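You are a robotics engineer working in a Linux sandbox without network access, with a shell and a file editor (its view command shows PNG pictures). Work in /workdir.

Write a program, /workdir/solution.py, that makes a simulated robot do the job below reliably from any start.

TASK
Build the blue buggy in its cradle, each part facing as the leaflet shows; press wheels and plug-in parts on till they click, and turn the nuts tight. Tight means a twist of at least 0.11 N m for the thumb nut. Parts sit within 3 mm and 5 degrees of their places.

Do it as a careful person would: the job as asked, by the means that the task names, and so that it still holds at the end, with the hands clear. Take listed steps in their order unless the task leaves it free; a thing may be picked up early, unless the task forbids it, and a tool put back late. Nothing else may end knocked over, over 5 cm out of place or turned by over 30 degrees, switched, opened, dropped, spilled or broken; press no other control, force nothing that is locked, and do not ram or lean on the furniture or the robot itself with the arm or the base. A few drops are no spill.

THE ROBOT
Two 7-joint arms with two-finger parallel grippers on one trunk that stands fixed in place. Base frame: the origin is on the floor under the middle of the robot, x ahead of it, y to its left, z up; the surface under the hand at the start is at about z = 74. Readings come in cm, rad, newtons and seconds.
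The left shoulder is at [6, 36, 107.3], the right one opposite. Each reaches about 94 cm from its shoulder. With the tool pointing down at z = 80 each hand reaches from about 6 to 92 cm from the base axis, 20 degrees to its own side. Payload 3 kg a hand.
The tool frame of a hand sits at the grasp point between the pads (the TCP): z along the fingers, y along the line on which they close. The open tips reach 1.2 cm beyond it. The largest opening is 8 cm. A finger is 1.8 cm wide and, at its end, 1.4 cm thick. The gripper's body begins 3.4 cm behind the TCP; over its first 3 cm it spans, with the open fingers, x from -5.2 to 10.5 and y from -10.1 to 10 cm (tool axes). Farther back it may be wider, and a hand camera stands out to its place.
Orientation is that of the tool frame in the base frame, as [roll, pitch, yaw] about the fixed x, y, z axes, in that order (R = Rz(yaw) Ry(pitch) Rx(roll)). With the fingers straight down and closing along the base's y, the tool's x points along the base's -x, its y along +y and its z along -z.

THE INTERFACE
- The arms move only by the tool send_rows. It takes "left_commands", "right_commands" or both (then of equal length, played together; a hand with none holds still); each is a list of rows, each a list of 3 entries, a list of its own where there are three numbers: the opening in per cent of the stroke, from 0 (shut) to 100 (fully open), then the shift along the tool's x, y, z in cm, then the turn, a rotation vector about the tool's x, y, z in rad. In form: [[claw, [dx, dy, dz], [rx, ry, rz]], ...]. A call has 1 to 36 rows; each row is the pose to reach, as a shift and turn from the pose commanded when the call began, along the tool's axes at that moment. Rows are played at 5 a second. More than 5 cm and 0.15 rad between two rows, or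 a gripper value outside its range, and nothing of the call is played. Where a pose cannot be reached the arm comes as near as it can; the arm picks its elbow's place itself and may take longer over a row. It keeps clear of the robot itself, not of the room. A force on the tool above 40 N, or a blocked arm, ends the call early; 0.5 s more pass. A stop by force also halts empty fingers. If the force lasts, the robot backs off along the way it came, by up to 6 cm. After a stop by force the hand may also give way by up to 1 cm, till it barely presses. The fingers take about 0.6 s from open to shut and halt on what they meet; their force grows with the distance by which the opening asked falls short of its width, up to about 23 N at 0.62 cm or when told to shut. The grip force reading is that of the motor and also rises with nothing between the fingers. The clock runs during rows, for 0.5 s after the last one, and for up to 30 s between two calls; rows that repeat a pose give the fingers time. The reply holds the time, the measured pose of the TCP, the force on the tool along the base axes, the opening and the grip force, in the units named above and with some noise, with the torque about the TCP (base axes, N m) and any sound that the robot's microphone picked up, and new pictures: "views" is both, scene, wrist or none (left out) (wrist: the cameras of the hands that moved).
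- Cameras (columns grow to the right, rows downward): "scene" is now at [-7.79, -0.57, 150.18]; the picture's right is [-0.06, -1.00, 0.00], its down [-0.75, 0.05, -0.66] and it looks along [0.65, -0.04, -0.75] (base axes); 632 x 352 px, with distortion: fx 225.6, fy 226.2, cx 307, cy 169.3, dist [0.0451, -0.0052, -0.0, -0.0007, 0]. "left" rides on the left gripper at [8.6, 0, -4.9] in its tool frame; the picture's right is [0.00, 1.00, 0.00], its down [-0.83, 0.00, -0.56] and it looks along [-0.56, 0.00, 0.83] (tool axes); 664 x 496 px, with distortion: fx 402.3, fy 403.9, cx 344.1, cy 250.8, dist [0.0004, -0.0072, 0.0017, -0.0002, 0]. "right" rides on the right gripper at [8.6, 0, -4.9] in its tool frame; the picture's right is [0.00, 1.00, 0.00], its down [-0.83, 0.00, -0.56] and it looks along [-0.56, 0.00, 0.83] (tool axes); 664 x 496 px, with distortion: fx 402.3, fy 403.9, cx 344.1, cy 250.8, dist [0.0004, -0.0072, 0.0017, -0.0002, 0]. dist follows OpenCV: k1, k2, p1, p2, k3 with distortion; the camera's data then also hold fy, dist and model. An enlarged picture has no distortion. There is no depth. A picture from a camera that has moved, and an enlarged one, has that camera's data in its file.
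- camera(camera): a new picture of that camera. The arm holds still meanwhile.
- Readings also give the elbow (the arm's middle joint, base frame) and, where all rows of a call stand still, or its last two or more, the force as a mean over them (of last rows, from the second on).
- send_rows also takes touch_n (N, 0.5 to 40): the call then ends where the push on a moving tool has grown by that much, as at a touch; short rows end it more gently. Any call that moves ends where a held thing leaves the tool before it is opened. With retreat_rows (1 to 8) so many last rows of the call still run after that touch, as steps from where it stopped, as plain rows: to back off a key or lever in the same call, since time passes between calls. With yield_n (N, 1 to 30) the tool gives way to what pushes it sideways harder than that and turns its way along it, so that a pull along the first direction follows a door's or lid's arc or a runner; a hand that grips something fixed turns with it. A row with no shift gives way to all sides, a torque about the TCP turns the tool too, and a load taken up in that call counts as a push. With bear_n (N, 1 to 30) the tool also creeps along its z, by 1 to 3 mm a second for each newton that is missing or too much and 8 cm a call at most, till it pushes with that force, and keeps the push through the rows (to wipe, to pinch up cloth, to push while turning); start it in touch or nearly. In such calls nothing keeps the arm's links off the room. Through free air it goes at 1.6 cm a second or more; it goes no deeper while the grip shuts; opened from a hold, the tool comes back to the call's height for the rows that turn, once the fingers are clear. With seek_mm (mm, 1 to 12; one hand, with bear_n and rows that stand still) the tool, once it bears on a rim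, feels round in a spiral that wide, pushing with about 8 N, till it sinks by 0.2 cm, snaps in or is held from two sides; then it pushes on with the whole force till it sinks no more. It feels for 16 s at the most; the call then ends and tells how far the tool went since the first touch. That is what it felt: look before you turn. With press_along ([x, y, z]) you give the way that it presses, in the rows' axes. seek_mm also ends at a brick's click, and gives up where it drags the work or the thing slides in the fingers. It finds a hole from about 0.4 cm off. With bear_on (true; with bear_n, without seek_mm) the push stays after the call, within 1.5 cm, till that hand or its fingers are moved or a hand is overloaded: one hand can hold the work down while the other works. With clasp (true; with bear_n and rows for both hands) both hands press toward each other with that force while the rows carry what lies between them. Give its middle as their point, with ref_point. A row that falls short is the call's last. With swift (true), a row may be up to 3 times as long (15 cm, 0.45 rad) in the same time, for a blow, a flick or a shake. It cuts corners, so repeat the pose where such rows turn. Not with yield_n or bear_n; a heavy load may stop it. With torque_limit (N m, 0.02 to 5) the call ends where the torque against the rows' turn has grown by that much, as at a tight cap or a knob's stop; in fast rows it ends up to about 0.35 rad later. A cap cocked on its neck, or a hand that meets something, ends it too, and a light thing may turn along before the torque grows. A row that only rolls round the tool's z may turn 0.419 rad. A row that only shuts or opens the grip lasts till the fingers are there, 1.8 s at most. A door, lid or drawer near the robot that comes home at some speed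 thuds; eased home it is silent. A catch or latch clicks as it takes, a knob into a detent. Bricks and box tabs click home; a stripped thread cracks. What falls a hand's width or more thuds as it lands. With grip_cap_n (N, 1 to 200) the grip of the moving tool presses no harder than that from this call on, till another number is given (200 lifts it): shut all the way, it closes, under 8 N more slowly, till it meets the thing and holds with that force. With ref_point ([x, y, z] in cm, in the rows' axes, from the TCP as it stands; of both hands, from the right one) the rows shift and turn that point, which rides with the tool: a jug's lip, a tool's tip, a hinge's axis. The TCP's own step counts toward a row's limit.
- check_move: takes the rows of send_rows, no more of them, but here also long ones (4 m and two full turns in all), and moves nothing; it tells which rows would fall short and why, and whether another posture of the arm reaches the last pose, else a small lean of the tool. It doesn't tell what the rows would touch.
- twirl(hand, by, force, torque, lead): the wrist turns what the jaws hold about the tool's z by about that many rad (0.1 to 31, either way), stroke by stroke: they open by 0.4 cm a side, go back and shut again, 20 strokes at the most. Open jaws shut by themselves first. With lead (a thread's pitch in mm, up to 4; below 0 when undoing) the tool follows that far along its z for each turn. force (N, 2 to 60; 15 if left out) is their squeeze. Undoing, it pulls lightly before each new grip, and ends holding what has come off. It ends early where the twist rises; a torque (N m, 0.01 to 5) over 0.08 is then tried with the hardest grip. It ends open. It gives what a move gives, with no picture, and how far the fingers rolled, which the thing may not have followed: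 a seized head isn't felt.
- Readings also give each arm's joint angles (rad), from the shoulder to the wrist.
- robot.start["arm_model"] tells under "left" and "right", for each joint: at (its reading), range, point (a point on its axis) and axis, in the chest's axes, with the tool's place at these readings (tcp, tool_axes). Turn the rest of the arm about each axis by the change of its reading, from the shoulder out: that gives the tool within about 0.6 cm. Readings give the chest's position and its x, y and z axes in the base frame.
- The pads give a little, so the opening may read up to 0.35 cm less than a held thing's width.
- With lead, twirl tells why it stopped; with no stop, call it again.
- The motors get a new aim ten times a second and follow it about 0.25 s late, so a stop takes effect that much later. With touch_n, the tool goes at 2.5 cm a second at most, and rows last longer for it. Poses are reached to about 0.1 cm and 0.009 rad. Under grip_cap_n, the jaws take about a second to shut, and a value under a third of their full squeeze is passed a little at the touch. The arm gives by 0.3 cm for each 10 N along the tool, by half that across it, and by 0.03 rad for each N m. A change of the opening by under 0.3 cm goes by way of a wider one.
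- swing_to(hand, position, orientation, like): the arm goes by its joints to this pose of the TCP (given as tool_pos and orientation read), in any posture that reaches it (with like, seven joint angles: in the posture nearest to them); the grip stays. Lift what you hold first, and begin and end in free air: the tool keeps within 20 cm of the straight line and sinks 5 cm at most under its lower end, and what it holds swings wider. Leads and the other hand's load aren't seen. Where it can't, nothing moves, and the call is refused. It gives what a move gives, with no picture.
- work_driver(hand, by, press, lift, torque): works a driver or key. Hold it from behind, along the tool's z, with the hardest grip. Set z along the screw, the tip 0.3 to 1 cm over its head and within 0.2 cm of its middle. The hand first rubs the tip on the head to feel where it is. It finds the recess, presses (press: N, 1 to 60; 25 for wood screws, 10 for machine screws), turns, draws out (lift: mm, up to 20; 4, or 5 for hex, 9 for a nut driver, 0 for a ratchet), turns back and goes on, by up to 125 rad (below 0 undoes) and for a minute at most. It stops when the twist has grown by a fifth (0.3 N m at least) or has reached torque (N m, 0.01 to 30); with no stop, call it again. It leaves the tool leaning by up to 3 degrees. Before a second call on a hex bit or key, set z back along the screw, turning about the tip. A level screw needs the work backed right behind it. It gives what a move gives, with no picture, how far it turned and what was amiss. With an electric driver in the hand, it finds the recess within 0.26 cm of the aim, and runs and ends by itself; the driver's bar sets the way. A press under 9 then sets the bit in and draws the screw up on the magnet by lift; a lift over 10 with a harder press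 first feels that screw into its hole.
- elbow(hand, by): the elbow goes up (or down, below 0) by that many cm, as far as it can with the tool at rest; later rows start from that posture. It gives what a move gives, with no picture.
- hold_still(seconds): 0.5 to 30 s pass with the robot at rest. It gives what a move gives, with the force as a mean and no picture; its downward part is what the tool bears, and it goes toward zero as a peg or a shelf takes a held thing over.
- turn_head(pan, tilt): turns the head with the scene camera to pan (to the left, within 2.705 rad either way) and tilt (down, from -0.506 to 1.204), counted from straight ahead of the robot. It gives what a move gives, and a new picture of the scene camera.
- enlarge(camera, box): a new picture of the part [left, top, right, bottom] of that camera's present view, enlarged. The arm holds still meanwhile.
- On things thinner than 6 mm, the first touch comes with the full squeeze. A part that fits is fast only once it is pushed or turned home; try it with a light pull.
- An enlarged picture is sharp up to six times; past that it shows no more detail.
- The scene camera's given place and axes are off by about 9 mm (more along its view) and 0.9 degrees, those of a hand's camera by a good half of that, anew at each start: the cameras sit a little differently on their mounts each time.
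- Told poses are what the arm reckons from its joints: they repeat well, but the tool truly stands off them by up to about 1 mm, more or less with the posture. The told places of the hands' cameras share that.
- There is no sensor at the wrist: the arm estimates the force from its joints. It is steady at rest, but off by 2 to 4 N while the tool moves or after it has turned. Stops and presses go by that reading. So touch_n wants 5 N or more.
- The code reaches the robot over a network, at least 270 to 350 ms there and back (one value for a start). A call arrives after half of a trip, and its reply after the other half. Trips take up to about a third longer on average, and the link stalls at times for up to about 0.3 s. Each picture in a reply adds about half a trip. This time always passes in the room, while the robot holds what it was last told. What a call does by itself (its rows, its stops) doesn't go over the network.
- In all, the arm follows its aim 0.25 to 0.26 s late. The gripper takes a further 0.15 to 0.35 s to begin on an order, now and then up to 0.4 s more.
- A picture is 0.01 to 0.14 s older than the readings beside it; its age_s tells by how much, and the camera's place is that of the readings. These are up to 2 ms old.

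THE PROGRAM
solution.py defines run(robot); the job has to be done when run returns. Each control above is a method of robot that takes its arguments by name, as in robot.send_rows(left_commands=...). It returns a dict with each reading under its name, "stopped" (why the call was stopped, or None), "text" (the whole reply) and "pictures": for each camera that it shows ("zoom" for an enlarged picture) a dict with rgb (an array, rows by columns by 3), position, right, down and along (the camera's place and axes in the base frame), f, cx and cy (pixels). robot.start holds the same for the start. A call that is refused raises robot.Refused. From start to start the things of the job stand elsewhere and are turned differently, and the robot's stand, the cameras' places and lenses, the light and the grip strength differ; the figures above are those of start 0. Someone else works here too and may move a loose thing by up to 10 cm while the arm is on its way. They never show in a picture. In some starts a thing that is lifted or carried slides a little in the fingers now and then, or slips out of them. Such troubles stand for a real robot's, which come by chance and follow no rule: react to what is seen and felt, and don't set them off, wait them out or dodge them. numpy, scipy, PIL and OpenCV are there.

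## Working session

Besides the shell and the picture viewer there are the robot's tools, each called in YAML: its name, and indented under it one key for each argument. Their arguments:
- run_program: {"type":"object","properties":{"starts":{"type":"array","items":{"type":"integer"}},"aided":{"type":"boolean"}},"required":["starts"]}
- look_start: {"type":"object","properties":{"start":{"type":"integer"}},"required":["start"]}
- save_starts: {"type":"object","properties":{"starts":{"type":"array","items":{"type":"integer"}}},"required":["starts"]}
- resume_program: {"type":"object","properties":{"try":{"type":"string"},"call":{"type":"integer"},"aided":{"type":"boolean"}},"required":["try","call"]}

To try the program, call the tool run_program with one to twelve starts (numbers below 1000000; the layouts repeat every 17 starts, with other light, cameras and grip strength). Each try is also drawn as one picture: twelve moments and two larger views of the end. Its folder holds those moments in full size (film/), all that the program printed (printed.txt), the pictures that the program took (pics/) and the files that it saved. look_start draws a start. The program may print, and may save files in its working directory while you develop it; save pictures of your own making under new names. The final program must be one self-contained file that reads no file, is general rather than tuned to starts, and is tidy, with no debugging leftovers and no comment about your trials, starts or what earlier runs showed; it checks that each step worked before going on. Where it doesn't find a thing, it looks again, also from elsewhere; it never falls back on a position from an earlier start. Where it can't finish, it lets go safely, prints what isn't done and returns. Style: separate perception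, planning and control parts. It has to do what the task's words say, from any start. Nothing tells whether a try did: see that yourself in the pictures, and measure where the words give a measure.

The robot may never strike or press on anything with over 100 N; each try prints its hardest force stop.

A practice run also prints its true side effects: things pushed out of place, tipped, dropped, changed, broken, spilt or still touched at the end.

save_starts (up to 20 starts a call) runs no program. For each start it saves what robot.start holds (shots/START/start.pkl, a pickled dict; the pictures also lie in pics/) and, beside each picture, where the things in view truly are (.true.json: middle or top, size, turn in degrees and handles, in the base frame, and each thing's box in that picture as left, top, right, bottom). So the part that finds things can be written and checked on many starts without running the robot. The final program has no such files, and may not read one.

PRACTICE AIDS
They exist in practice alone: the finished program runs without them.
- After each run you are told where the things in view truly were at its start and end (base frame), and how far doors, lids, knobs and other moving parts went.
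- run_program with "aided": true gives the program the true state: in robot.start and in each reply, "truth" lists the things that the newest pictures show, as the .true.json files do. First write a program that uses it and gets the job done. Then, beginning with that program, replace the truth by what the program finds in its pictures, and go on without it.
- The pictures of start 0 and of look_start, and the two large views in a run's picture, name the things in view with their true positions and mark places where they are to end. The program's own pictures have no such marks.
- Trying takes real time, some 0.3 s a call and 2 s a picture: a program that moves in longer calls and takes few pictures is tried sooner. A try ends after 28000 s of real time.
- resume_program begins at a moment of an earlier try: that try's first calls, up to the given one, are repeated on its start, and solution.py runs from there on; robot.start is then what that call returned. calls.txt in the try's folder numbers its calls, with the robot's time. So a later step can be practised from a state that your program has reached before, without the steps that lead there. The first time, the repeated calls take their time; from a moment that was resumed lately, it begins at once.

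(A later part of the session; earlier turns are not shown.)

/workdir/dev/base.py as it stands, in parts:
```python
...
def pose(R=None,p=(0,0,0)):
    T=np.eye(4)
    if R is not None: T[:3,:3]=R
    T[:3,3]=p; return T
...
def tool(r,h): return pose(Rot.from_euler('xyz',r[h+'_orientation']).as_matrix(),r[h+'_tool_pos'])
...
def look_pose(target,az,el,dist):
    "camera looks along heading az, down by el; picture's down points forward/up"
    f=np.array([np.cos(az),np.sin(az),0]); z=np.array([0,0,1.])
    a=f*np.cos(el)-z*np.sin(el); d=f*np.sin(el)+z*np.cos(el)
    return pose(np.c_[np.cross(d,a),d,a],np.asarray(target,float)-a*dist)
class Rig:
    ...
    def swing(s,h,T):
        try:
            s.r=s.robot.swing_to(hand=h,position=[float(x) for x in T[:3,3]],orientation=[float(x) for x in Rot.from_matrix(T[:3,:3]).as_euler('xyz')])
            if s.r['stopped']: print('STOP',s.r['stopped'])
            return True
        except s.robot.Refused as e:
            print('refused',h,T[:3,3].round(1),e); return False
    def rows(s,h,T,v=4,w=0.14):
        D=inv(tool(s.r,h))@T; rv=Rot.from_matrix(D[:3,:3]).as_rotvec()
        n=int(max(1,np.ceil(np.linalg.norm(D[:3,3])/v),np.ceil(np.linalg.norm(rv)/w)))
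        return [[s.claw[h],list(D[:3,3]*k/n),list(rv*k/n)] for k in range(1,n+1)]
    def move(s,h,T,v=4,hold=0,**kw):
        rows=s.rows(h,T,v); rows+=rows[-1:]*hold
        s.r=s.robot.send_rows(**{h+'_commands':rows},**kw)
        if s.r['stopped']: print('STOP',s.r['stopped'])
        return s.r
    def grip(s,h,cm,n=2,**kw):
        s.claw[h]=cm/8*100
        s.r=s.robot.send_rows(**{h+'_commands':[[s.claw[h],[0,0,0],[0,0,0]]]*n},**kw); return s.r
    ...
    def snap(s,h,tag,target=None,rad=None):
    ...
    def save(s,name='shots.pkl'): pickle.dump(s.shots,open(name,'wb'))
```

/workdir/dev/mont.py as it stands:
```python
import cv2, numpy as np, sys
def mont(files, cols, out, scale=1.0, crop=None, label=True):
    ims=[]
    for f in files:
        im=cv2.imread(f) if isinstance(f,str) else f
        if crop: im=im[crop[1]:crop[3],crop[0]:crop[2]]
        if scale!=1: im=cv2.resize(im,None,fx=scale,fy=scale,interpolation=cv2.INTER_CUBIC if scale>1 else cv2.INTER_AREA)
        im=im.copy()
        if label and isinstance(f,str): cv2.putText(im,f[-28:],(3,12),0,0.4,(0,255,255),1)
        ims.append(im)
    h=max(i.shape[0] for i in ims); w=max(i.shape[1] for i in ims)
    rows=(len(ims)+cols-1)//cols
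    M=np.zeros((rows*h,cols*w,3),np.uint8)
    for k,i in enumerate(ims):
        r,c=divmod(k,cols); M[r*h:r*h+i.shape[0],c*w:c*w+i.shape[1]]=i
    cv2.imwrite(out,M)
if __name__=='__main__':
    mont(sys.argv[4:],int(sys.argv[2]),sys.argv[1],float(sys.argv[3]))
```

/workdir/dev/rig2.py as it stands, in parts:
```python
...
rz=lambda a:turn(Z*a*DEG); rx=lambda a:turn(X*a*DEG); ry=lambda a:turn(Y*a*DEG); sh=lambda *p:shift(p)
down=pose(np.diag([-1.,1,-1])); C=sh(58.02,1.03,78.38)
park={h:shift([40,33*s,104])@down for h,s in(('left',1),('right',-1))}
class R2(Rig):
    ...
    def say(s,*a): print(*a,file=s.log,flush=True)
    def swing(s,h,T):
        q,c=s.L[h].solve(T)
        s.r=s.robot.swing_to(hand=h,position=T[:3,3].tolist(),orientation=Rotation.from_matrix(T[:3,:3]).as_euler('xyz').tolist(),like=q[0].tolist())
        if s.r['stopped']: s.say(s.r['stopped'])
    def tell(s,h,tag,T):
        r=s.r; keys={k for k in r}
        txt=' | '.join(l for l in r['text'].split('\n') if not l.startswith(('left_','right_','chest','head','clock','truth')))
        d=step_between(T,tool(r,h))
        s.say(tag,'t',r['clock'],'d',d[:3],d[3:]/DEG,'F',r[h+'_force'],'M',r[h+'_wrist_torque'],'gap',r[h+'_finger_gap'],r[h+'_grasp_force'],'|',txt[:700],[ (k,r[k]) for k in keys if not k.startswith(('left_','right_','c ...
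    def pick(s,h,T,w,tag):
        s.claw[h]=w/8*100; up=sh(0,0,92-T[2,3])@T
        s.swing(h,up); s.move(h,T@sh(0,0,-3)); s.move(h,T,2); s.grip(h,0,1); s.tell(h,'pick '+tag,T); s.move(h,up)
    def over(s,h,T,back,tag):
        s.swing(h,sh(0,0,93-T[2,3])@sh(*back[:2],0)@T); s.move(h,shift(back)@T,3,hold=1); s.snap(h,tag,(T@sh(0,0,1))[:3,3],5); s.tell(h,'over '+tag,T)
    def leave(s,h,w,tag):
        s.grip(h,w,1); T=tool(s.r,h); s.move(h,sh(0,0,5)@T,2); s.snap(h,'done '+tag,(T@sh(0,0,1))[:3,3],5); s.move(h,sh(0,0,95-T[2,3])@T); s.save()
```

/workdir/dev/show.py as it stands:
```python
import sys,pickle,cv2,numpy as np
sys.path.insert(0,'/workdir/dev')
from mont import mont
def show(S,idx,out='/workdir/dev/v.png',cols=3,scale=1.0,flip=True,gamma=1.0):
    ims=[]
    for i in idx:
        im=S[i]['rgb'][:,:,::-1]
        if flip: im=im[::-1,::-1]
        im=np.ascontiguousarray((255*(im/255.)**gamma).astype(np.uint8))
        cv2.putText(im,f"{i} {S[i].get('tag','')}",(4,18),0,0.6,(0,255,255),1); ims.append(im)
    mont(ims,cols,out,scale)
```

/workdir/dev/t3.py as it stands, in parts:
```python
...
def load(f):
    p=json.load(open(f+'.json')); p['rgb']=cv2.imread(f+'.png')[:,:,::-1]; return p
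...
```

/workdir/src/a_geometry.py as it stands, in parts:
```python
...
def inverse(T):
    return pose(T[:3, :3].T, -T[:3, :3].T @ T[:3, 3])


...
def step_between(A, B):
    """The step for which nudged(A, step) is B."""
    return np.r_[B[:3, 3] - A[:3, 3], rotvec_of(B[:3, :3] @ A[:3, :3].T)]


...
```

```bash
cd /workdir && cut -c1-620 runs/008_start0/log.txt | sed 's/the force on the tool changed by as much as was asked.*got/TOUCH/'; python3 -c "
import sys,pickle; sys.path.insert(0,'dev')
from show import show
S=pickle.load(open('runs/008_start0/shots.pkl','rb'))
show(S,range(len(S)),cols=6,scale=0.48)"
```

```text
pick motorR t 7.1 d [0.31 0.38 1.51] [ 4.63 -1.33  1.06] F [-10.6, 1.2, 31.3] M [2.33, -0.36, 0.72] gap 0.0 17.9 | right joints allow a turn about the tool's z of: [2.269, -4.887] [("right joints allow a turn about the tool's z of", [2.269, -4.887])]
over motorR t 12.2 d [ 0.03 -0.    1.95] [-0.09 -0.17  0.09] F [0.1, -0.1, 0.5] M [-0.06, -0.12, 0.07] gap 0.0 17.8 | right joints allow a turn about the tool's z of: [2.094, -4.712] [("right joints allow a turn about the tool's z of", [2.094, -4.712])]
placed motorR t 14.8 d [-0.01  0.02 -0.3 ] [ 0.03 -0.17  0.09] F [-1.2, 0.9, 0.1] M [-0.03, 0.01, 0.0] gap 0.0 17.6 | right joints allow a turn about the tool's z of: [2.094, -4.887] [("right joints allow a turn about the tool's z of", [2.094, -4.887])]
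still t 16.1 d [-0.01  0.02 -0.28] [ 0.03 -0.17  0.09] F [-1.2, 1.0, -0.2] M [-0.08, 0.06, 0.04] gap 0.0 18.1 |  []
pick spacer t 26.7 d [ 0.05 -0.05 -0.07] [-0.09 -0.23 -0.38] F [-1.4, 1.7, -0.3] M [-0.13, -0.11, -0.04] gap 1.12 22.7 | right joints allow a turn about the tool's z of: [2.094, -4.538] [("right joints allow a turn about the tool's z of", [2.094, -4.538])]
over spacer t 31.0 d [ 0.   -0.02  5.59] [0.03 0.   0.09] F [-1.3, 0.7, -0.4] M [-0.04, 0.01, -0.06] gap 1.12 22.5 | right joints allow a turn about the tool's z of: [2.094, -4.712] [("right joints allow a turn about the tool's z of", [2.094, -4.712])]
placed spacer t 35.6 d [ 0.08  0.01 -0.06] [0.03 0.   0.09] F [0.6, -0.3, 0.6] M [0.03, -0.03, 0.11] gap 1.09 22.6 | right joints allow a turn about the tool's z of: [2.094, -4.712] | stopped in row 15 (right hand): TOUCH [("right joints allow a turn about the tool's z of", [2.094, -4.712])]
still t 36.9 d [ 0.08  0.02 -0.06] [0.09 0.   0.09] F [0.5, 0.1, 0.8] M [0.02, -0.05, 0.14] gap 1.09 22.8 |  []
pick motorL t 51.0 d [-0.01  0.04  2.21] [-0.02  0.29 -0.32] F [-0.6, 0.4, -0.7] M [-0.14, -0.02, -0.06] gap 0.0 18.5 | left joints allow a turn about the tool's z of: [4.712, -2.269] | stops so far: 1, the hardest at 40 N [('stops so far', '1, the hardest at 40 N'), ("left joints allow a turn about the tool's z of", [4.712, -2.269])]
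over motorL t 56.2 d [0.   0.04 2.02] [0.09 0.11 0.38] F [0.4, -0.8, 0.7] M [0.0, 0.19, -0.11] gap 0.0 18.4 | left joints allow a turn about the tool's z of: [4.712, -2.094] | stops so far: 1, the hardest at 40 N [('stops so far', '1, the hardest at 40 N'), ("left joints allow a turn about the tool's z of", [4.712, -2.094])]
placed motorL t 58.7 d [ 0.    0.03 -0.3 ] [ 0.09 -0.34 -0.09] F [0.5, -0.3, 0.8] M [0.03, 0.13, 0.15] gap 0.0 18.7 | left joints allow a turn about the tool's z of: [4.712, -2.094] | stops so far: 1, the hardest at 40 N [('stops so far', '1, the hardest at 40 N'), ("left joints allow a turn about the tool's z of", [4.712, -2.094])]
still t 60.0 d [-0.02  0.03 -0.31] [ 0.09 -0.34 -0.09] F [0.2, -0.1, 1.2] M [0.01, 0.01, 0.12] gap 0.0 18.0 | stops so far: 1, the hardest at 40 N [('stops so far', '1, the hardest at 40 N')]
pick battery t 72.3 d [ 0.16 -0.13  0.6 ] [-0.98 -1.48  0.02] F [-2.4, 1.5, 10.5] M [0.08, -0.99, 0.43] gap 2.34 22.9 | left joints allow a turn about the tool's z of: [6.283, -0.873] | stops so far: 1, the hardest at 40 N [('stops so far', '1, the hardest at 40 N'), ("left joints allow a turn about the tool's z of", [6.283, -0.873])]
over battery t 78.6 d [-0.08 -0.02  1.57] [-0.21  0.12 -0.32] F [-0.5, 1.4, -0.4] M [-0.15, -0.06, 0.12] gap 2.34 23.0 | left joints allow a turn about the tool's z of: [4.712, -2.094] | stops so far: 1, the hardest at 40 N [('stops so far', '1, the hardest at 40 N'), ("left joints allow a turn about the tool's z of", [4.712, -2.094])]
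placed battery t 80.5 d [-0.06 -0.01  1.39] [-0.21  0.23 -0.32] F [-0.1, -0.1, -0.4] M [0.1, 0.12, -0.02] gap 2.34 22.9 | left joints allow a turn about the tool's z of: [4.887, -2.094] | stops so far: 1, the hardest at 40 N | stopped in row 3 (left hand): TOUCH [('stops so far', '1, the hardest at 40 N'), ("left joints allow a turn about the tool's z of", [4.887, -2.094])]
still t 81.8 d [-0.06 -0.01  1.39] [-0.21  0.23 -0.32] F [-0.1, 0.1, 0.2] M [0.08, 0.13, 0.0] gap 2.34 23.2 | stops so far: 1, the hardest at 40 N [('stops so far', '1, the hardest at 40 N')]
pick spacer t 93.0 d [ 0.04 -0.08 -0.05] [ 0.21 -0.17 -0.03] F [0.2, 0.8, -0.2] M [-0.02, 0.13, -0.06] gap 1.15 23.1 | left joints allow a turn about the tool's z of: [4.363, -2.793] | stops so far: 1, the hardest at 40 N [('stops so far', '1, the hardest at 40 N'), ("left joints allow a turn about the tool's z of", [4.363, -2.793])]
over spacer t 99.4 d [ 0.03 -0.09  5.59] [-0.32  0.34 -0.03] F [-0.1, -0.6, 0.0] M [-0.03, 0.09, -0.07] gap 1.15 22.6 | left joints allow a turn about the tool's z of: [4.712, -2.094] | stops so far: 1, the hardest at 40 N [('stops so far', '1, the hardest at 40 N'), ("left joints allow a turn about the tool's z of", [4.712, -2.094])]
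placed spacer t 101.5 d [ 0.03 -0.07  5.07] [-0.32  0.34 -0.03] F [0.1, 1.3, 0.8] M [-0.07, -0.07, 0.03] gap 1.15 23.8 | left joints allow a turn about the tool's z of: [4.712, -2.094] | stops so far: 1, the hardest at 40 N | stopped in row 4 (left hand): TOUCH [('stops so far', '1, the hardest at 40 N'), ("left joints allow a turn about the tool's z of", [4.712, -2.094])]
still t 102.8 d [ 0.05 -0.07  5.08] [-0.32  0.34 -0.03] F [0.5, 2.0, -0.4] M [-0.17, -0.04, 0.05] gap 1.15 23.5 | stops so far: 1, the hardest at 40 N [('stops so far', '1, the hardest at 40 N')]
pick spacer t 113.9 d [ 0.04 -0.02  0.  ] [-0.21  0.11  0.32] F [-0.1, 2.2, -0.6] M [-0.22, -0.04, 0.03] gap 1.15 23.0 | left joints allow a turn about the tool's z of: [4.712, -2.618] | stops so far: 1, the hardest at 40 N [('stops so far', '1, the hardest at 40 N'), ("left joints allow a turn about the tool's z of", [4.712, -2.618])]
over spacer t 119.1 d [0.02 0.05 5.59] [-0.03 -0.    0.03] F [0.4, 1.0, -0.6] M [-0.08, -0.08, -0.06] gap 1.15 22.9 | left joints allow a turn about the tool's z of: [4.887, -1.92] | stops so far: 1, the hardest at 40 N [('stops so far', '1, the hardest at 40 N'), ("left joints allow a turn about the tool's z of", [4.887, -1.92])]
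placed spacer t 123.7 d [ 0.    0.   -0.01] [-0.03 -0.    0.03] F [-0.2, 0.0, 0.8] M [0.08, -0.03, -0.02] gap 1.15 22.9 | left joints allow a turn about the tool's z of: [4.887, -1.92] | stops so far: 1, the hardest at 40 N | stopped in row 15 (left hand): TOUCH [('stops so far', '1, the hardest at 40 N'), ("left joints allow a turn about the tool's z of", [4.887, -1.92])]
still t 125.0 d [ 0.01  0.   -0.01] [-0.03 -0.    0.03] F [0.2, -0.4, 0.3] M [0.14, 0.0, 0.02] gap 1.15 22.9 | stops so far: 1, the hardest at 40 N [('stops so far', '1, the hardest at 40 N')]
pick spacer t 136.3 d [ 0.05 -0.02  0.05] [ 0.09 -0.   -0.09] F [-0.2, 1.1, 0.9] M [-0.14, 0.01, 0.11] gap 1.15 22.7 | left joints allow a turn about the tool's z of: [4.712, -2.618] | stops so far: 1, the hardest at 40 N [('stops so far', '1, the hardest at 40 N'), ("left joints allow a turn about the tool's z of", [4.712, -2.618])]
over spacer t 141.6 d [0.02 0.   5.59] [ 0.09 -0.   -0.09] F [-0.1, 0.3, 0.7] M [-0.12, 0.0, 0.1] gap 1.15 23.1 | left joints allow a turn about the tool's z of: [4.887, -1.571] | stops so far: 1, the hardest at 40 N [('stops so far', '1, the hardest at 40 N'), ("left joints allow a turn about the tool's z of", [4.887, -1.571])]
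placed spacer t 146.1 d [ 0.1  -0.04  0.05] [-0.03  0.   -0.09] F [1.4, 0.8, -0.6] M [0.05, 0.24, -0.07] gap 1.15 23.2 | left joints allow a turn about the tool's z of: [4.887, -2.094] | stops so far: 1, the hardest at 40 N | stopped in row 15 (left hand): TOUCH [('stops so far', '1, the hardest at 40 N'), ("left joints allow a turn about the tool's z of", [4.887, -2.094])]
still t 147.4 d [ 0.01 -0.02  0.04] [ 0.09 -0.   -0.09] F [0.7, 1.4, 0.1] M [0.04, 0.09, -0.07] gap 1.15 22.8 | stops so far: 1, the hardest at 40 N [('stops so far', '1, the hardest at 40 N')]
pick deck t 161.4 d [ 0.   -0.03 -0.03] [-0.03  0.17  0.21] F [0.9, -0.1, 0.6] M [-0.01, 0.05, 0.07] gap 1.34 22.9 | right joints allow a turn about the tool's z of: [2.269, -4.538] | stops so far: 1, the hardest at 40 N [("right joints allow a turn about the tool's z of", [2.269, -4.538]), ('stops so far', '1, the hardest at 40 N')]
over deck t 167.6 d [-0.11  0.12  1.73] [ 0.02 -0.   -0.09] F [2.5, -2.0, 0.0] M [0.23, 0.07, -0.03] gap 1.34 23.4 | right joints allow a turn about the tool's z of: [1.92, -4.712] | stops so far: 1, the hardest at 40 N [("right joints allow a turn about the tool's z of", [1.92, -4.712]), ('stops so far', '1, the hardest at 40 N')]
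placed deck t 170.7 d [ 0.01  0.08 -0.05] [ 0.02 -0.   -0.09] F [0.5, -0.5, 0.3] M [0.05, 0.05, 0.02] gap 1.34 22.9 | right joints allow a turn about the tool's z of: [1.92, -4.887] | stops so far: 1, the hardest at 40 N | stopped in row 6 (right hand): TOUCH [("right joints allow a turn about the tool's z of", [1.92, -4.887]), ('stops so far', '1, the hardest at 40 N')]
still t 172.0 d [ 0.01  0.08 -0.05] [ 0.02 -0.   -0.09] F [0.7, 0.5, 0.2] M [-0.13, 0.24, -0.05] gap 1.34 23.1 | stops so far: 1, the hardest at 40 N [('stops so far', '1, the hardest at 40 N')]
pick nut t 185.7 d [-0.05  0.02 -0.02] [-0.21 -0.06  0.09] F [-0.6, 0.8, 1.4] M [0.05, -0.07, 0.07] gap 1.82 22.7 | left joints allow a turn about the tool's z of: [4.712, -2.443] | stops so far: 1, the hardest at 40 N [('stops so far', '1, the hardest at 40 N'), ("left joints allow a turn about the tool's z of", [4.712, -2.443])]
over nut t 191.2 d [0.   0.   1.34] [0.02 0.   0.21] F [-0.4, 0.2, -0.5] M [0.03, -0.02, 0.08] gap 1.82 22.7 | left joints allow a turn about the tool's z of: [4.712, -2.094] | stops so far: 1, the hardest at 40 N [('stops so far', '1, the hardest at 40 N'), ("left joints allow a turn about the tool's z of", [4.712, -2.094])]
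placed nut t 194.1 d [ 0.   -0.01  0.46] [-0.09  0.   -0.38] F [-1.4, 0.5, 3.9] M [0.1, 0.13, -0.01] gap 1.79 23.2 | left joints allow a turn about the tool's z of: [4.712, -2.094] | stops so far: 1, the hardest at 40 N [('stops so far', '1, the hardest at 40 N'), ("left joints allow a turn about the tool's z of", [4.712, -2.094])]
twirl t 235.0 d [ 0.01 -0.11  0.33] [  -0.12    0.41 -148.09] F [0.8, 2.4, 1.9] M [-0.47, 0.22, -0.35] gap 2.91 0.1 | stops so far: 1, the hardest at 40 N | fingers rolled: 12.008 | strokes: 5 [('fingers rolled', 12.008), ('strokes', 5), ('stops so far', '1, the hardest at 40 N')]
twirl t 285.2 d [ 0.08 -0.09  0.08] [  -0.16    0.51 -116.29] F [-0.2, 1.5, 2.4] M [-0.35, 0.02, -0.34] gap 2.91 0.0 | stops so far: 1, the hardest at 40 N | fingers rolled: 12.008 | strokes: 6 [('fingers rolled', 12.008), ('strokes', 6), ('stops so far', '1, the hardest at 40 N')]
twirl t 335.3 d [ 0.08 -0.09 -0.01] [ -0.28   0.68 -84.31] F [0.4, 1.4, 2.6] M [-0.21, 0.15, -0.22] gap 2.91 0.0 | stops so far: 1, the hardest at 40 N | fingers rolled: 12.008 | strokes: 6 [('fingers rolled', 12.008), ('strokes', 6), ('stops so far', '1, the hardest at 40 N')]
```

View /workdir/dev/v.png

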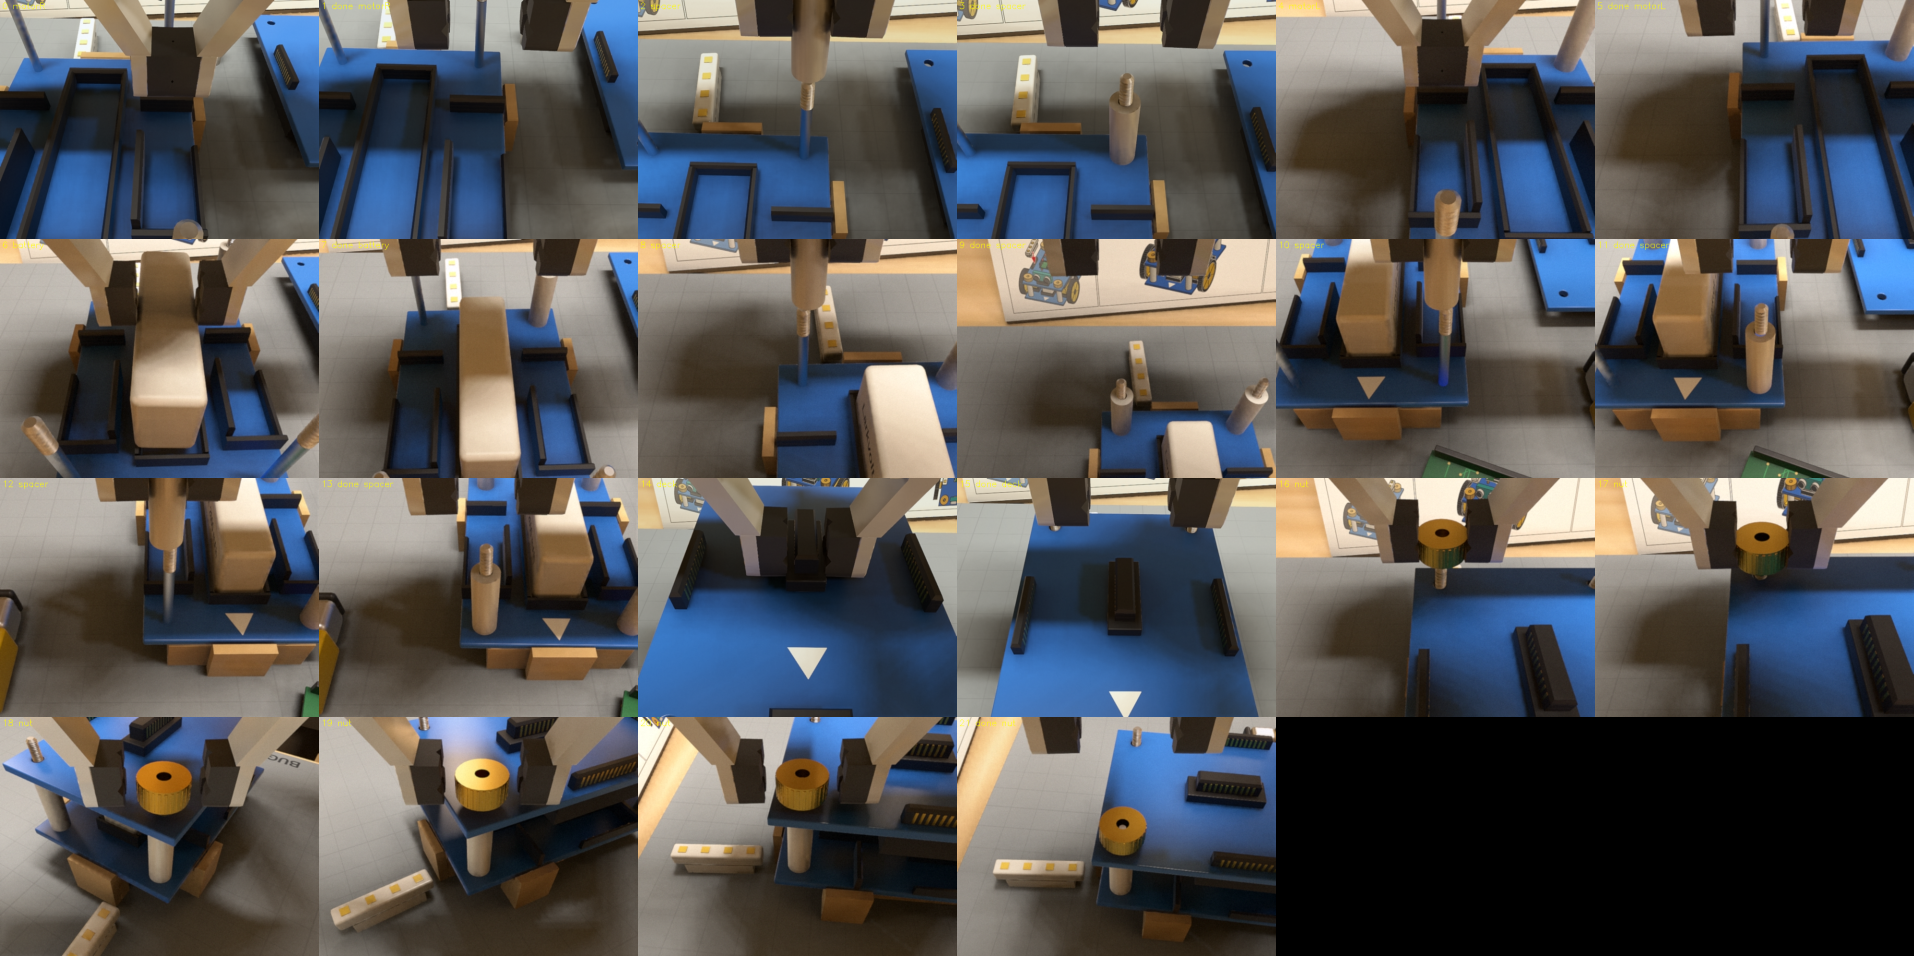

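```bash
cd /workdir
python3 - <<'EOF'
s=open('/workdir/dev/rig2.py').read()
a=s.index("        txt="); b=s.index("    def pick")
s=s[:a]+'''        txt=' | '.join(l for l in r['text'].split('\\n') if not l.startswith(('left','right','chest','head','clock','truth','stops so far')))
        d=step_between(T,tool(r,h))
        s.say(tag,'t',r['clock'],'d',d[:3],(d[3:]/DEG).round(1),'F',r[h+'_force'],'M',r[h+'_wrist_torque'],'gap',r[h+'_finger_gap'],r[h+'_grasp_force'],'|',txt[:500].replace("the force on the tool changed by as much as was asked; the commanded pose now lies on the row's line, as far along as the tool got",'TOUCH'))
'''+s[b:]
open('/workdir/dev/rig2.py','w').write(s)
s=open('/workdir/dev/base.py').read().replace("        if s.r['stopped']: print('STOP',s.r['stopped'])\n        return s.r","        return s.r")
open('/workdir/dev/base.py','w').write(s)
EOF
cat > solution.py <<'EOF'
exec(open('/workdir/dev/rig2.py').read())
def base(g,motors=True):
    robot=g.robot
    jobs=[('right','motorR',sh(51.62,-11.73,76.9),sh(1.6,0,1.25)@ry(25),sh(-0.705,-3.575,1.1),3.2,2.2,2),
          ('right','spacer',sh(68.9,-6.17,77.7),sh(0,0,1.3),sh(5.8,-3.6,1.9),2.6,1.9,5.6),
          ('left','motorL',sh(51.62,13.79,76.9),sh(-2,0,1.75)@ry(-10),sh(-0.705,3.575,1.1),3.2,2.4,2),
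          ('left','spacer',sh(62.5,34.93,77.7),sh(0,0,1.3),sh(5.8,3.6,1.9),2.6,1.9,5.6),
          ('left','spacer',sh(44.43,25.84,77.7),sh(0,0,1.3),sh(-5.8,-3.6,1.9),2.6,1.9,5.6),
          ('left','spacer',sh(41.5,28.03,75.9),sh(0,0,1.3),sh(-5.8,3.6,1.9),2.6,1.9,5.6),
          ('right','deck',sh(65.02,-13.98,77.75),sh(0.4,0,1.4),sh(0,0,4.2),3,2.4,1.8)]
    jobs[0]=jobs[0][:3]+jobs[2][3:4]+jobs[0][4:]
    last='left'
    for h,n,P,G,Q,w,w2,back in jobs:
        if 'motor' in n and not motors: continue
        if h!=last: g.swing(last,park[last]); last=h
        g.pick(h,P@G@down,w,n); T=C@Q@G@down
        g.over(h,T,[0,0,back],n)
        g.move(h,sh(0,0,-0.35)@T,0.4,touch_n=12); g.tell(h,'placed '+n,T)
        g.leave(h,w2,n)
    g.swing('right',park['right'])
def roll(g,h,a,dz=0,rate=0.4,hold=0,**kw):
    n=int(np.ceil(abs(a)/rate)); rows=[[g.claw[h],[0,0,dz*k/n],[0,0,a*k/n]] for k in range(1,n+1)]
    g.r=g.robot.send_rows(**{h+'_commands':rows+rows[-1:]*hold},**kw)
def nutz(g,h):
    r=g.robot.camera(camera=h); g.say('   truth',[(t['centre'],t['yaw']) for t in r['truth'] if t['name']=='thumb nut' and t['centre'][2]>80])
def run(robot):
    g=R2(robot); k=int(os.getcwd().split('start')[-1])//17
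    base(g,k==2)
    if k<2:
        h='left'; G=sh(0,0,1.55); g.pick(h,sh(53.4,19.86,75.8)@G@down,3.4,'nut'); T=C@sh(5.8,3.6,4.2)@G@down
        g.over(h,T,[0,0,1.4],'nut')
        g.move(h,sh(0,0,0.2)@T,0.15,touch_n=5); g.tell(h,'placed nut',T); nutz(g,h)
        if k==0:
            for i in range(3):
                g.r=robot.twirl(hand=h,by=22,lead=0.8,torque=0.16); g.tell(h,'twirl',T); nutz(g,h)
                if g.r['fingers rolled']<21: break
        else:
            g.grip(h,2.9,1); roll(g,h,-1.6); g.tell(h,'back',T)
            for i in range(10):
                g.grip(h,0,1,grip_cap_n=8); g.tell(h,'grip',T); roll(g,h,5,0.06 if i<7 else 0,rate=0.4 if i>6 else 0.149,hold=2); g.tell(h,'stroke',T); nutz(g,h)
                g.grip(h,2.9,3); g.tell(h,'open',T); roll(g,h,-5); g.tell(h,'back',T)
        g.grip(h,0,3,grip_cap_n=200); g.tell(h,'grip',T)
        for i in range(8):
            roll(g,h,0.06 if i<5 else 0.2,hold=3); g.tell(h,'step',T); nutz(g,h)
        g.grip(h,2.9,4); g.tell(h,'open',T); g.leave(h,3,'nut')
    if k==2:
        for h,s,P in (('left',1,sh(78.9,33.1,74)@rz(-90)),('right',-1,sh(60.5,-34.74,74.72)@rz(-13.62)@ry(5.29)@rx(20.87)@rz(90+14))):
            G=sh(-0.1,0,1.58)@ry(-25)@down     # wheel -x is up when mounted
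            g.pick(h,P@G,7.4,'wheel'); W=C@pose(np.c_[-Z,np.cross(s*Y,-Z),s*Y],[-2.805,4.95*s,1.1]); T=W@G
            g.over(h,T,[0,1.3*s,0],'wheel')
            for i in range(14):
                g.move(h,sh(0,-s*(0.4 if i==0 else 0.12),0)@tool(g.r,h),hold=2); g.tell(h,'push',T)
                if abs(g.r[h+'_force'][1])>27: break
            g.snap(h,'wheel',T[:3,3],5); g.grip(h,7,1); g.move(h,T@sh(0,0,-5)); g.snap(h,'wheel',T[:3,3],5); g.move(h,sh(0,0,15)@T@sh(0,0,-5)); g.swing(h,park[h]); g.save()
    if k==3:
        last='right'
        for h,n,P,G,Q,w in (('right','computer',sh(46.32,-4.47,75.8)@rz(-110.47),sh(0,0,1.9)@ry(20),sh(1,0,4.6),5.4),('right','driver',sh(45.85,-22.89,75.8)@rz(173.13),sh(0,0,1.6),sh(0.6,0,6.0),4.4),
                            ('right','sensor',sh(71.76,-36.01,74.1)@rz(108.61),sh(0,0,2.6),sh(-5.8,0,4.3),5.4),('left','strip',sh(60.54,40.17,74)@rz(-76.13),sh(0,0,1.7),sh(0,4.2,4.2),2.4)):
            if h!=last: g.swing(last,park[last]); last=h
            g.pick(h,P@G@down,w,n); T=C@Q@G@down; g.over(h,T,[0,0,1.2],n)
            for i in range(16):
                g.move(h,sh(0,0,-(0.4 if i==0 else 0.13))@tool(g.r,h),hold=2); g.tell(h,'push',T)
                if abs(g.r[h+'_force'][2])>27: break
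            g.leave(h,w-0.3,n)
        g.swing('left',park['left'])
        for az,el in((0,20),(60,15),(130,30),(0,70)):
            g.swing('right',look_pose(C[:3,3]+[0,0,5],az*DEG,el*DEG,27)@inverse(g.mount)); g.snap('right','end',C[:3,3]+[0,0,4],7); g.save()
EOF
```

```text
(no output)
```

run_program:
  starts: [0,17,34,51]
  aided: true

```text
start 0: the program ran to its end; ended at 219 s after 103 calls; force stops 0; side effects: none; picture: runs/009_start0/film.png
truly, at the start (base frame, cm): drive motor middle [51.6, 14.4, 76.9], turned 5.0 degrees; drive motor middle [51.6, -12.3, 76.9], turned 175.0 degrees; buggy battery middle [45.0, 6.1, 77.4], turned 163.0 degrees; deck spacer middle [62.5, 34.9, 77.7], turned 143.0 degrees; deck spacer middle [68.9, -6.2, 77.7], turned 107.0 degrees; deck spacer middle [41.5, 28.0, 75.9], turned 170.0 degrees; deck spacer middle [44.4, 25.8, 77.7], turned -173.0 degrees; upper deck middle [65.0, -14.0, 77.4], turned -90.0 degrees; drive wheel middle [78.9, 33.1, 74.7], turned 90.0 degrees; drive wheel middle [60.5, -35.0, 75.3], turned -146.0 degrees; thumb nut middle [53.4, 19.8, 76.4], turned 65.0 degrees; thumb nut middle [59.0, 33.5, 76.4], turned 174.0 degrees; thumb nut middle [58.1, 24.1, 76.4], turned -110.0 degrees; thumb nut middle [45.7, 17.4, 76.4], turned -11.0 degrees; computer board middle [46.3, -4.5, 76.8], turned 160.0 degrees; driver board middle [45.8, -22.9, 76.9], turned 83.0 degrees
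truly, at the end (base frame, cm): drive motor middle [51.6, 14.3, 76.9], turned 5.0 degrees; drive motor middle [51.6, -12.4, 76.9], turned 175.0 degrees; buggy battery middle [45.0, 6.1, 77.4], turned 163.0 degrees; deck spacer middle [63.8, -2.6, 80.3], turned 108.0 degrees; deck spacer middle [52.2, -2.6, 80.3], turned -173.0 degrees; upper deck middle [58.0, 1.0, 82.2], turned -90.0 degrees; drive wheel middle [78.9, 33.1, 74.7], turned 90.0 degrees; drive wheel middle [60.5, -35.0, 75.3], turned -146.0 degrees; thumb nut middle [63.8, 4.6, 83.4], turned -28.0 degrees; thumb nut middle [58.9, 33.5, 76.4], turned 174.0 degrees; thumb nut middle [58.0, 24.1, 76.4], turned -110.0 degrees; thumb nut middle [45.7, 17.4, 76.4], turned -11.0 degrees; computer board middle [46.3, -4.5, 76.8], turned 160.0 degrees; driver board middle [45.8, -22.9, 76.9], turned 83.0 degrees; range finder middle [71.9, -36.2, 75.4], turned 19.0 degrees; light bar middle [69.1, 3.1, 76.6], turned 94.0 degrees

start 17: the program ran to its end; ended at 309 s after 153 calls; force stops 0; side effects: none; picture: runs/009_start17/film.png
truly, at the start (base frame, cm): drive motor middle [51.6, 14.4, 76.9], turned 5.0 degrees; drive motor middle [51.6, -12.3, 76.9], turned 175.0 degrees; buggy battery middle [45.0, 6.1, 77.4], turned 163.0 degrees; deck spacer middle [62.5, 34.9, 77.7], turned 143.0 degrees; deck spacer middle [68.9, -6.2, 77.7], turned 107.0 degrees; deck spacer middle [41.5, 28.0, 75.9], turned 170.0 degrees; deck spacer middle [44.4, 25.8, 77.7], turned -173.0 degrees; upper deck middle [65.0, -14.0, 77.4], turned -90.0 degrees; drive wheel middle [78.9, 33.1, 74.7], turned 90.0 degrees; drive wheel middle [60.5, -35.0, 75.3], turned -146.0 degrees; thumb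 nut middle [53.4, 19.8, 76.4], turned 65.0 degrees; thumb nut middle [59.0, 33.5, 76.4], turned 174.0 degrees; thumb nut middle [58.1, 24.1, 76.4], turned -110.0 degrees; thumb nut middle [45.7, 17.4, 76.4], turned -11.0 degrees; computer board middle [46.3, -4.5, 76.8], turned 160.0 degrees; driver board middle [45.8, -22.9, 76.9], turned 83.0 degrees
truly, at the end (base frame, cm): drive motor middle [51.6, 14.4, 76.9], turned 5.0 degrees; drive motor middle [51.6, -12.3, 76.9], turned 175.0 degrees; buggy battery middle [45.0, 6.1, 77.4], turned 163.0 degrees; deck spacer middle [63.7, -2.6, 80.3], turned 108.0 degrees; deck spacer middle [52.3, 4.9, 80.3], turned 164.0 degrees; deck spacer middle [52.1, -2.3, 80.3], turned -173.0 degrees; upper deck middle [58.1, 1.2, 82.2], turned -92.0 degrees; drive wheel middle [78.9, 33.1, 74.7], turned 90.0 degrees; drive wheel middle [60.5, -35.0, 75.3], turned -146.0 degrees; thumb nut middle [63.9, 4.6, 83.2], turned 20.0 degrees; thumb nut middle [59.0, 33.5, 76.4], turned 174.0 degrees; thumb nut middle [58.1, 24.1, 76.4], turned -110.0 degrees; thumb nut middle [45.7, 17.4, 76.4], turned -11.0 degrees; computer board middle [46.3, -4.5, 76.8], turned 160.0 degrees; driver board middle [45.8, -22.9, 76.9], turned 83.0 degrees; range finder middle [71.9, -36.2, 75.4], turned 19.0 degrees

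start 34: the program crashed; ended at 211 s after 129 calls; force stops 1, the hardest at 40 N; side effects: rv wheel1 is still touched; picture: runs/009_start34/film.png
truly, at the start (base frame, cm): drive motor middle [51.6, 14.4, 76.9], turned 5.0 degrees; drive motor middle [51.6, -12.3, 76.9], turned 175.0 degrees; buggy battery middle [45.0, 6.1, 77.4], turned 163.0 degrees; deck spacer middle [62.5, 34.9, 77.7], turned 143.0 degrees; deck spacer middle [68.9, -6.2, 77.7], turned 107.0 degrees; deck spacer middle [41.5, 28.0, 75.9], turned 170.0 degrees; deck spacer middle [44.4, 25.8, 77.7], turned -173.0 degrees; upper deck middle [65.0, -14.0, 77.4], turned -90.0 degrees; drive wheel middle [78.9, 33.1, 74.7], turned 90.0 degrees; drive wheel middle [60.5, -35.0, 75.3], turned -146.0 degrees; thumb nut middle [53.4, 19.8, 76.4], turned 65.0 degrees; thumb nut middle [59.0, 33.5, 76.4], turned 174.0 degrees; thumb nut middle [58.1, 24.1, 76.4], turned -110.0 degrees; thumb nut middle [45.7, 17.4, 76.4], turned -11.0 degrees; computer board middle [46.3, -4.5, 76.8], turned 160.0 degrees; driver board middle [45.8, -22.9, 76.9], turned 83.0 degrees
truly, at the end (base frame, cm): drive motor middle [57.3, 4.8, 79.5], turned 18.0 degrees; drive motor middle [57.5, -3.4, 79.5], turned 176.0 degrees; buggy battery middle [45.1, 5.9, 77.4], turned 163.0 degrees; deck spacer middle [63.8, 4.5, 80.3], turned 146.0 degrees; deck spacer middle [64.0, -2.7, 80.3], turned 112.0 degrees; deck spacer middle [52.1, 4.1, 80.3], turned 169.0 degrees; deck spacer middle [52.4, -3.1, 80.3], turned -171.0 degrees; upper deck middle [58.1, 0.7, 82.2], turned -88.0 degrees; drive wheel middle [78.9, 33.1, 74.7], turned 90.0 degrees; drive wheel middle [60.4, -34.6, 90.0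], turned -145.0 degrees; thumb nut middle [53.5, 19.7, 76.4], turned 65.0 degrees; thumb nut middle [59.1, 33.4, 76.4], turned 174.0 degrees; thumb nut middle [58.2, 24.0, 76.4], turned -110.0 degrees; thumb nut middle [45.8, 17.2, 76.4], turned -11.0 degrees; computer board middle [46.4, -4.7, 76.8], turned 160.0 degrees; driver board middle [45.9, -23.1, 76.9], turned 83.0 degrees
Traceback (most recent call last):
  File "solution.py", line 50, in run
    g.over(h,T,[0,1.3*s,0],'wheel')
    ~~~~~~^^^^^^^^^^^^^^^^^^^^^^^^^
  File "<string>", line 26, in over
  File "<string>", line 15, in swing
Refused: it found no way there; nothing moved

start 51: the program ran to its end; ended at 320 s after 186 calls; force stops 0; side effects: none; picture: runs/009_start51/film.png
truly, at the start (base frame, cm): drive motor middle [51.6, 14.4, 76.9], turned 5.0 degrees; drive motor middle [51.6, -12.3, 76.9], turned 175.0 degrees; buggy battery middle [45.0, 6.1, 77.4], turned 163.0 degrees; deck spacer middle [62.5, 34.9, 77.7], turned 143.0 degrees; deck spacer middle [68.9, -6.2, 77.7], turned 107.0 degrees; deck spacer middle [41.5, 28.0, 75.9], turned 170.0 degrees; deck spacer middle [44.4, 25.8, 77.7], turned -173.0 degrees; upper deck middle [65.0, -14.0, 77.4], turned -90.0 degrees; drive wheel middle [78.9, 33.1, 74.7], turned 90.0 degrees; drive wheel middle [60.5, -35.0, 75.3], turned -146.0 degrees; thumb nut middle [53.4, 19.8, 76.4], turned 65.0 degrees; thumb nut middle [59.0, 33.5, 76.4], turned 174.0 degrees; thumb nut middle [58.1, 24.1, 76.4], turned -110.0 degrees; thumb nut middle [45.7, 17.4, 76.4], turned -11.0 degrees; computer board middle [46.3, -4.5, 76.8], turned 160.0 degrees; driver board middle [45.8, -22.9, 76.9], turned 83.0 degrees
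truly, at the end (base frame, cm): drive motor middle [51.6, 14.4, 76.9], turned 5.0 degrees; drive motor middle [51.6, -12.3, 76.9], turned 175.0 degrees; buggy battery middle [45.0, 6.1, 77.4], turned 163.0 degrees; deck spacer middle [63.9, 4.6, 80.3], turned 143.0 degrees; deck spacer middle [63.9, -2.6, 80.3], turned 110.0 degrees; deck spacer middle [52.3, 4.6, 80.3], turned 169.0 degrees; upper deck middle [58.1, 0.9, 82.2], turned -90.0 degrees; drive wheel middle [78.9, 33.1, 74.7], turned 90.0 degrees; drive wheel middle [60.5, -35.0, 75.3], turned -146.0 degrees; thumb nut middle [53.4, 19.8, 76.4], turned 65.0 degrees; thumb nut middle [59.0, 33.5, 76.4], turned 174.0 degrees; thumb nut middle [58.1, 24.1, 76.4], turned -110.0 degrees; thumb nut middle [45.7, 17.4, 76.4], turned -11.0 degrees; computer board middle [55.4, 0.0, 83.9], turned -95.0 degrees; driver board middle [58.0, 0.5, 85.6], turned -104.0 degrees; range finder middle [47.8, 1.5, 76.6], turned -91.0 degrees
```

```bash
cd /workdir && for s in 0 17; do echo == $s; grep -A100 'placed deck' runs/009_start$s/log.txt | tr -s ' ' | cut -c1-330 | grep -v '^back\|^pick\|^over' | head -42 ; done
```

```text
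== 0
placed deck t 107.6 d [ 0.04 0.03 -0.05] [ 0. -0. -0.] F [-1.9, 1.2, 3.1] M [-0.31, -0.05, 0.16] gap 1.34 22.8 | 
placed nut t 130.1 d [0. 0.01 0.39] [ 0. -0. -0.1] F [-1.7, 1.4, 2.6] M [-0.03, 0.06, 0.02] gap 1.79 23.4 | 
 truth [([63.8, 4.7, 83.7], 67.0)]
twirl t 193.6 d [ 0.06 -0.12 0.14] [ -0.2 -0.3 109.6] F [0.4, 0.4, 2.3] M [-0.27, 0.28, -0.34] gap 2.91 0.1 | fingers rolled: 20.071 | strokes: 7
 truth [([63.8, 4.6, 83.4], -3.0)]
grip t 195.9 d [ 0.06 -0.12 0.14] [ -0.2 -0.3 109.6] F [0.4, 0.5, 2.0] M [-0.28, 0.31, -0.27] gap 1.79 23.0 | 
step t 197.6 d [ 0.06 -0.12 0.14] [ -0.2 -0.3 105.9] F [-0.6, 0.8, 2.0] M [-0.38, 0.13, -0.25] gap 1.79 23.4 | 
 truth [([63.8, 4.6, 83.4], -7.0)]
step t 199.7 d [ 0.05 -0.12 0.13] [ -0.2 -0.2 102.7] F [0.7, 1.0, 2.6] M [-0.41, 0.16, -0.34] gap 1.79 22.9 | 
 truth [([63.8, 4.6, 83.4], -10.0)]
step t 201.8 d [ 0.05 -0.14 0.13] [-0.2 -0.3 99.6] F [0.2, 0.7, 1.8] M [-0.42, 0.18, -0.26] gap 1.79 23.0 | 
 truth [([63.8, 4.6, 83.4], -13.0)]
step t 203.9 d [ 0.06 -0.1 0.13] [-0.1 -0.4 95.8] F [0.2, 0.2, 0.6] M [-0.35, 0.26, -0.23] gap 1.79 22.7 | 
 truth [([63.9, 4.7, 83.4], -17.0)]
step t 206.1 d [ 0.06 -0.12 0.13] [-0.3 -0.3 92.4] F [-1.7, -0.2, 2.0] M [-0.24, 0.08, -0.21] gap 1.79 23.4 | 
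 truth [([63.9, 4.6, 83.4], -20.0)]
step t 208.0 d [ 0.04 -0.12 0.15] [ 0.1 0.1 84.7] F [-2.8, -0.6, 0.4] M [-0.39, 0.22, -0.2] gap 1.82 23.2 | 
 truth [([63.9, 4.7, 83.4], -28.0)]
step t 209.5 d [ 0.04 -0.13 0.15] [ 0.1 0.1 84.7] F [-2.8, -1.0, 0.2] M [-0.27, 0.22, -0.17] gap 1.79 23.7 | 
 truth [([63.9, 4.7, 83.4], -28.0)]
step t 211.0 d [ 0.04 -0.13 0.14] [ 0.1 0.1 84.7] F [-2.9, -0.8, -0.1] M [-0.3, 0.19, -0.19] gap 1.79 22.5 | 
 truth [([63.9, 4.7, 83.4], -28.0)]
open t 213.5 d [ 0.13 -0.01 0.16] [-0.3 -0.3 84.7] F [-0.8, 1.2, 1.9] M [-0.4, 0.02, -0.36] gap 2.91 0.2 | 
== 17
placed deck t 109.0 d [ 0.07 0.03 -0.07] [-0.1 -0.1 -0.1] F [0.5, 0.5, 6.9] M [-0.16, 0.15, -0.05] gap 1.3 39.9 | 
placed nut t 131.4 d [ 0. -0.03 0.48] [0. 0. 0.1] F [-0.7, -0.3, 1.1] M [0.02, -0.15, 0.19] gap 1.78 39.9 | stopped in row 8 (left hand): TOUCH
 truth [([63.8, 4.7, 83.7], 68.0)]
grip t 137.0 d [-0.06 0.02 0.46] [-0. 0.2 91.3] F [-0.2, 1.4, 5.6] M [-0.34, 0.49, 0.06] gap 1.83 10.0 | 
stroke t 145.0 d [-0.01 -0.02 0.59] [ -0.2 0.1 164.8] F [-8.4, 1.4, 1.0] M [0.02, -0.78, 0.07] gap 1.83 9.8 | 
 truth [([63.9, 4.7, 83.6], 143.0)]
open t 147.8 d [-0.02 -0.02 0.6 ] [ -0.2 0.1 164.7] F [-6.6, 2.0, -3.4] M [0.17, -0.82, 0.18] gap 2.92 0.0 | 
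grip t 153.4 d [-0.06 -0.02 0.39] [-0.3 -0. 91.6] F [0.4, -1.8, 3.6] M [-0.02, 0.42, 0.04] gap 1.96 5.2 | 
stroke t 161.5 d [-0.02 0. 0.5 ] [ -0.4 -0.3 164.7] F [-8.0, 2.4, -0.5] M [-0.05, -0.96, 0.08] gap 1.83 8.0 | 
 truth [([63.9, 4.7, 83.5], -127.0)]
open t 163.7 d [0. 0.02 0.33] [ -0.3 -0.3 165.3] F [-7.0, 4.3, -2.5] M [-0.19, -1.03, 0.21] gap 2.92 0.0 | 
grip t 169.1 d [-0.04 -0.05 0.31] [-0. 0.2 91.4] F [-1.3, -2.1, 4.2] M [-0.3, 0.19, 0.08] gap 1.94 10.4 | 
stroke t 177.1 d [-0.02 -0.01 0.41] [ 0.1 -0.2 164.9] F [-7.4, 3.4, -1.2] M [0.05, -0.89, 0.11] gap 1.83 6.6 | 
 truth [([63.9, 4.7, 83.5], -37.0)]
open t 179.3 d [0.07 0. 0.31] [ 0.1 -0.2 164.9] F [-6.7, 2.9, -3.4] M [0.1, -0.92, 0.12] gap 2.92 0.0 | 
grip t 184.8 d [-0.03 0. 0.29] [ 0.1 0.1 91.2] F [-1.4, -0.1, 5.2] M [-0.14, 0.25, -0.05] gap 1.95 11.2 | 
stroke t 192.8 d [ 0. -0.02 0.38] [ 0.1 -0.2 164.6] F [-6.2, 1.9, 0.5] M [0.02, -0.78, 0.2] gap 1.83 6.2 | 
 truth [([63.8, 4.7, 83.4], 53.0)]
open t 195.0 d [-0.01 0. 0.26] [ 0.1 -0.1 165.1] F [-5.9, 2.9, -2.7] M [0.08, -0.77, 0.18] gap 2.92 0.1 | 
grip t 200.5 d [-0.05 0. 0.22] [ 0.3 0.1 91.3] F [-0.7, -0.9, 6.3] M [-0.06, 0.35, 0.03] gap 1.94 10.4 | 
stroke t 208.5 d [-0.01 0. 0.31] [ -0.2 0.1 164.8] F [-6.8, 2.9, -0.3] M [-0.07, -0.9, 0.26] gap 1.83 6.1 | 
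 truth [([63.9, 4.7, 83.4], 143.0)]
open t 210.6 d [-0.01 0.04 0.15] [ -0.2 -0. 165.1] F [-6.6, 4.4, -4.3] M [-0.21, -0.95, 0.3] gap 2.92 0.0 | 
grip t 216.2 d [-0.05 0.04 0.17] [ 0.1 -0.1 91.4] F [-1.3, -0.3, 4.9] M [-0.08, 0.37, 0.02] gap 1.94 10.7 | 
stroke t 224.2 d [-0.03 0. 0.27] [ -0.3 -0.1 164.9] F [-7.1, 3.1, -1.1] M [0.01, -0.93, 0.09] gap 1.83 6.3 | 
 truth [([63.9, 4.7, 83.3], -127.0)]
open t 226.5 d [-0.01 -0.01 0.14] [ -0.3 -0.1 164.9] F [-6.5, 3.9, -3.6] M [-0.1, -0.88, 0.18] gap 2.92 0.0 | 
grip t 232.0 d [-0.04 -0.03 0.13] [-0.2 0. 91.6] F [0.8, -3.2, 3.9] M [-0.03, 0.56, -0.09] gap 1.94 9.9 | 
stroke t 240.1 d [ 0.01 -0.01 0.19] [ -0.3 -0. 164.9] F [-6.9, 3.7, 0.4] M [0.02, -0.8, 0.23] gap 1.83 6.6 | 
 truth [([63.9, 4.7, 83.2], -37.0)]
open t 242.8 d [ 0.01 -0.01 0.19] [ -0.3 -0. 164.7] F [-6.3, 3.6, -4.4] M [0.0, -0.93, 0.32] gap 2.92 0.0 | 
grip t 248.3 d [-0.04 -0.03 0.04] [ 0.1 0.1 91.4] F [-0.4, -0.2, 4.8] M [-0.15, 0.38, 0.06] gap 1.94 10.5 | 
stroke t 252.1 d [ 0.02 -0.04 0.16] [ -0.3 -0.3 164.8] F [-5.4, 2.1, -3.0] M [-0.19, -0.72, 0.13] gap 1.89 8.5 | 
 truth [([63.9, 4.6, 83.2], 58.0)]
open t 254.3 d [0.02 0.06 0.04] [ -0.3 -0.3 164.9] F [-6.1, 4.0, -4.1] M [0.03, -0.9, 0.26] gap 2.89 0.0 | 
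grip t 259.8 d [-0.03 -0.03 0.09] [-0.3 -0.2 91.6] F [3.3, -1.7, 2.9] M [0.12, 0.52, -0.13] gap 1.92 10.8 | 
stroke t 263.6 d [-0.01 -0.01 0.1 ] [ -0.2 -0.1 164.7] F [-7.0, 4.2, -4.8] M [-0.22, -0.95, 0.08] gap 1.86 5.2 | 
 truth [([63.8, 4.7, 83.2], 50.0)]
open t 266.0 d [-0.01 -0.01 0.1 ] [ -0.2 -0.1 164.8] F [-6.9, 4.8, -5.1] M [-0.32, -1.0, 0.14] gap 2.86 0.1 | 
grip t 273.2 d [-0.02 0.05 0. ] [-0. -0. 91.5] F [-0.6, 0.1, 5.4] M [-0.32, 0.25, 0.03] gap 1.98 7.1 | 
stroke t 277.0 d [ 0. -0.01 0.06] [ 0.1 -0.3 165. ] F [-6.2, 3.2, -3.3] M [-0.15, -0.96, 0.24] gap 1.89 6.5 | 
 truth [([63.8, 4.7, 83.2], 47.0)]
```

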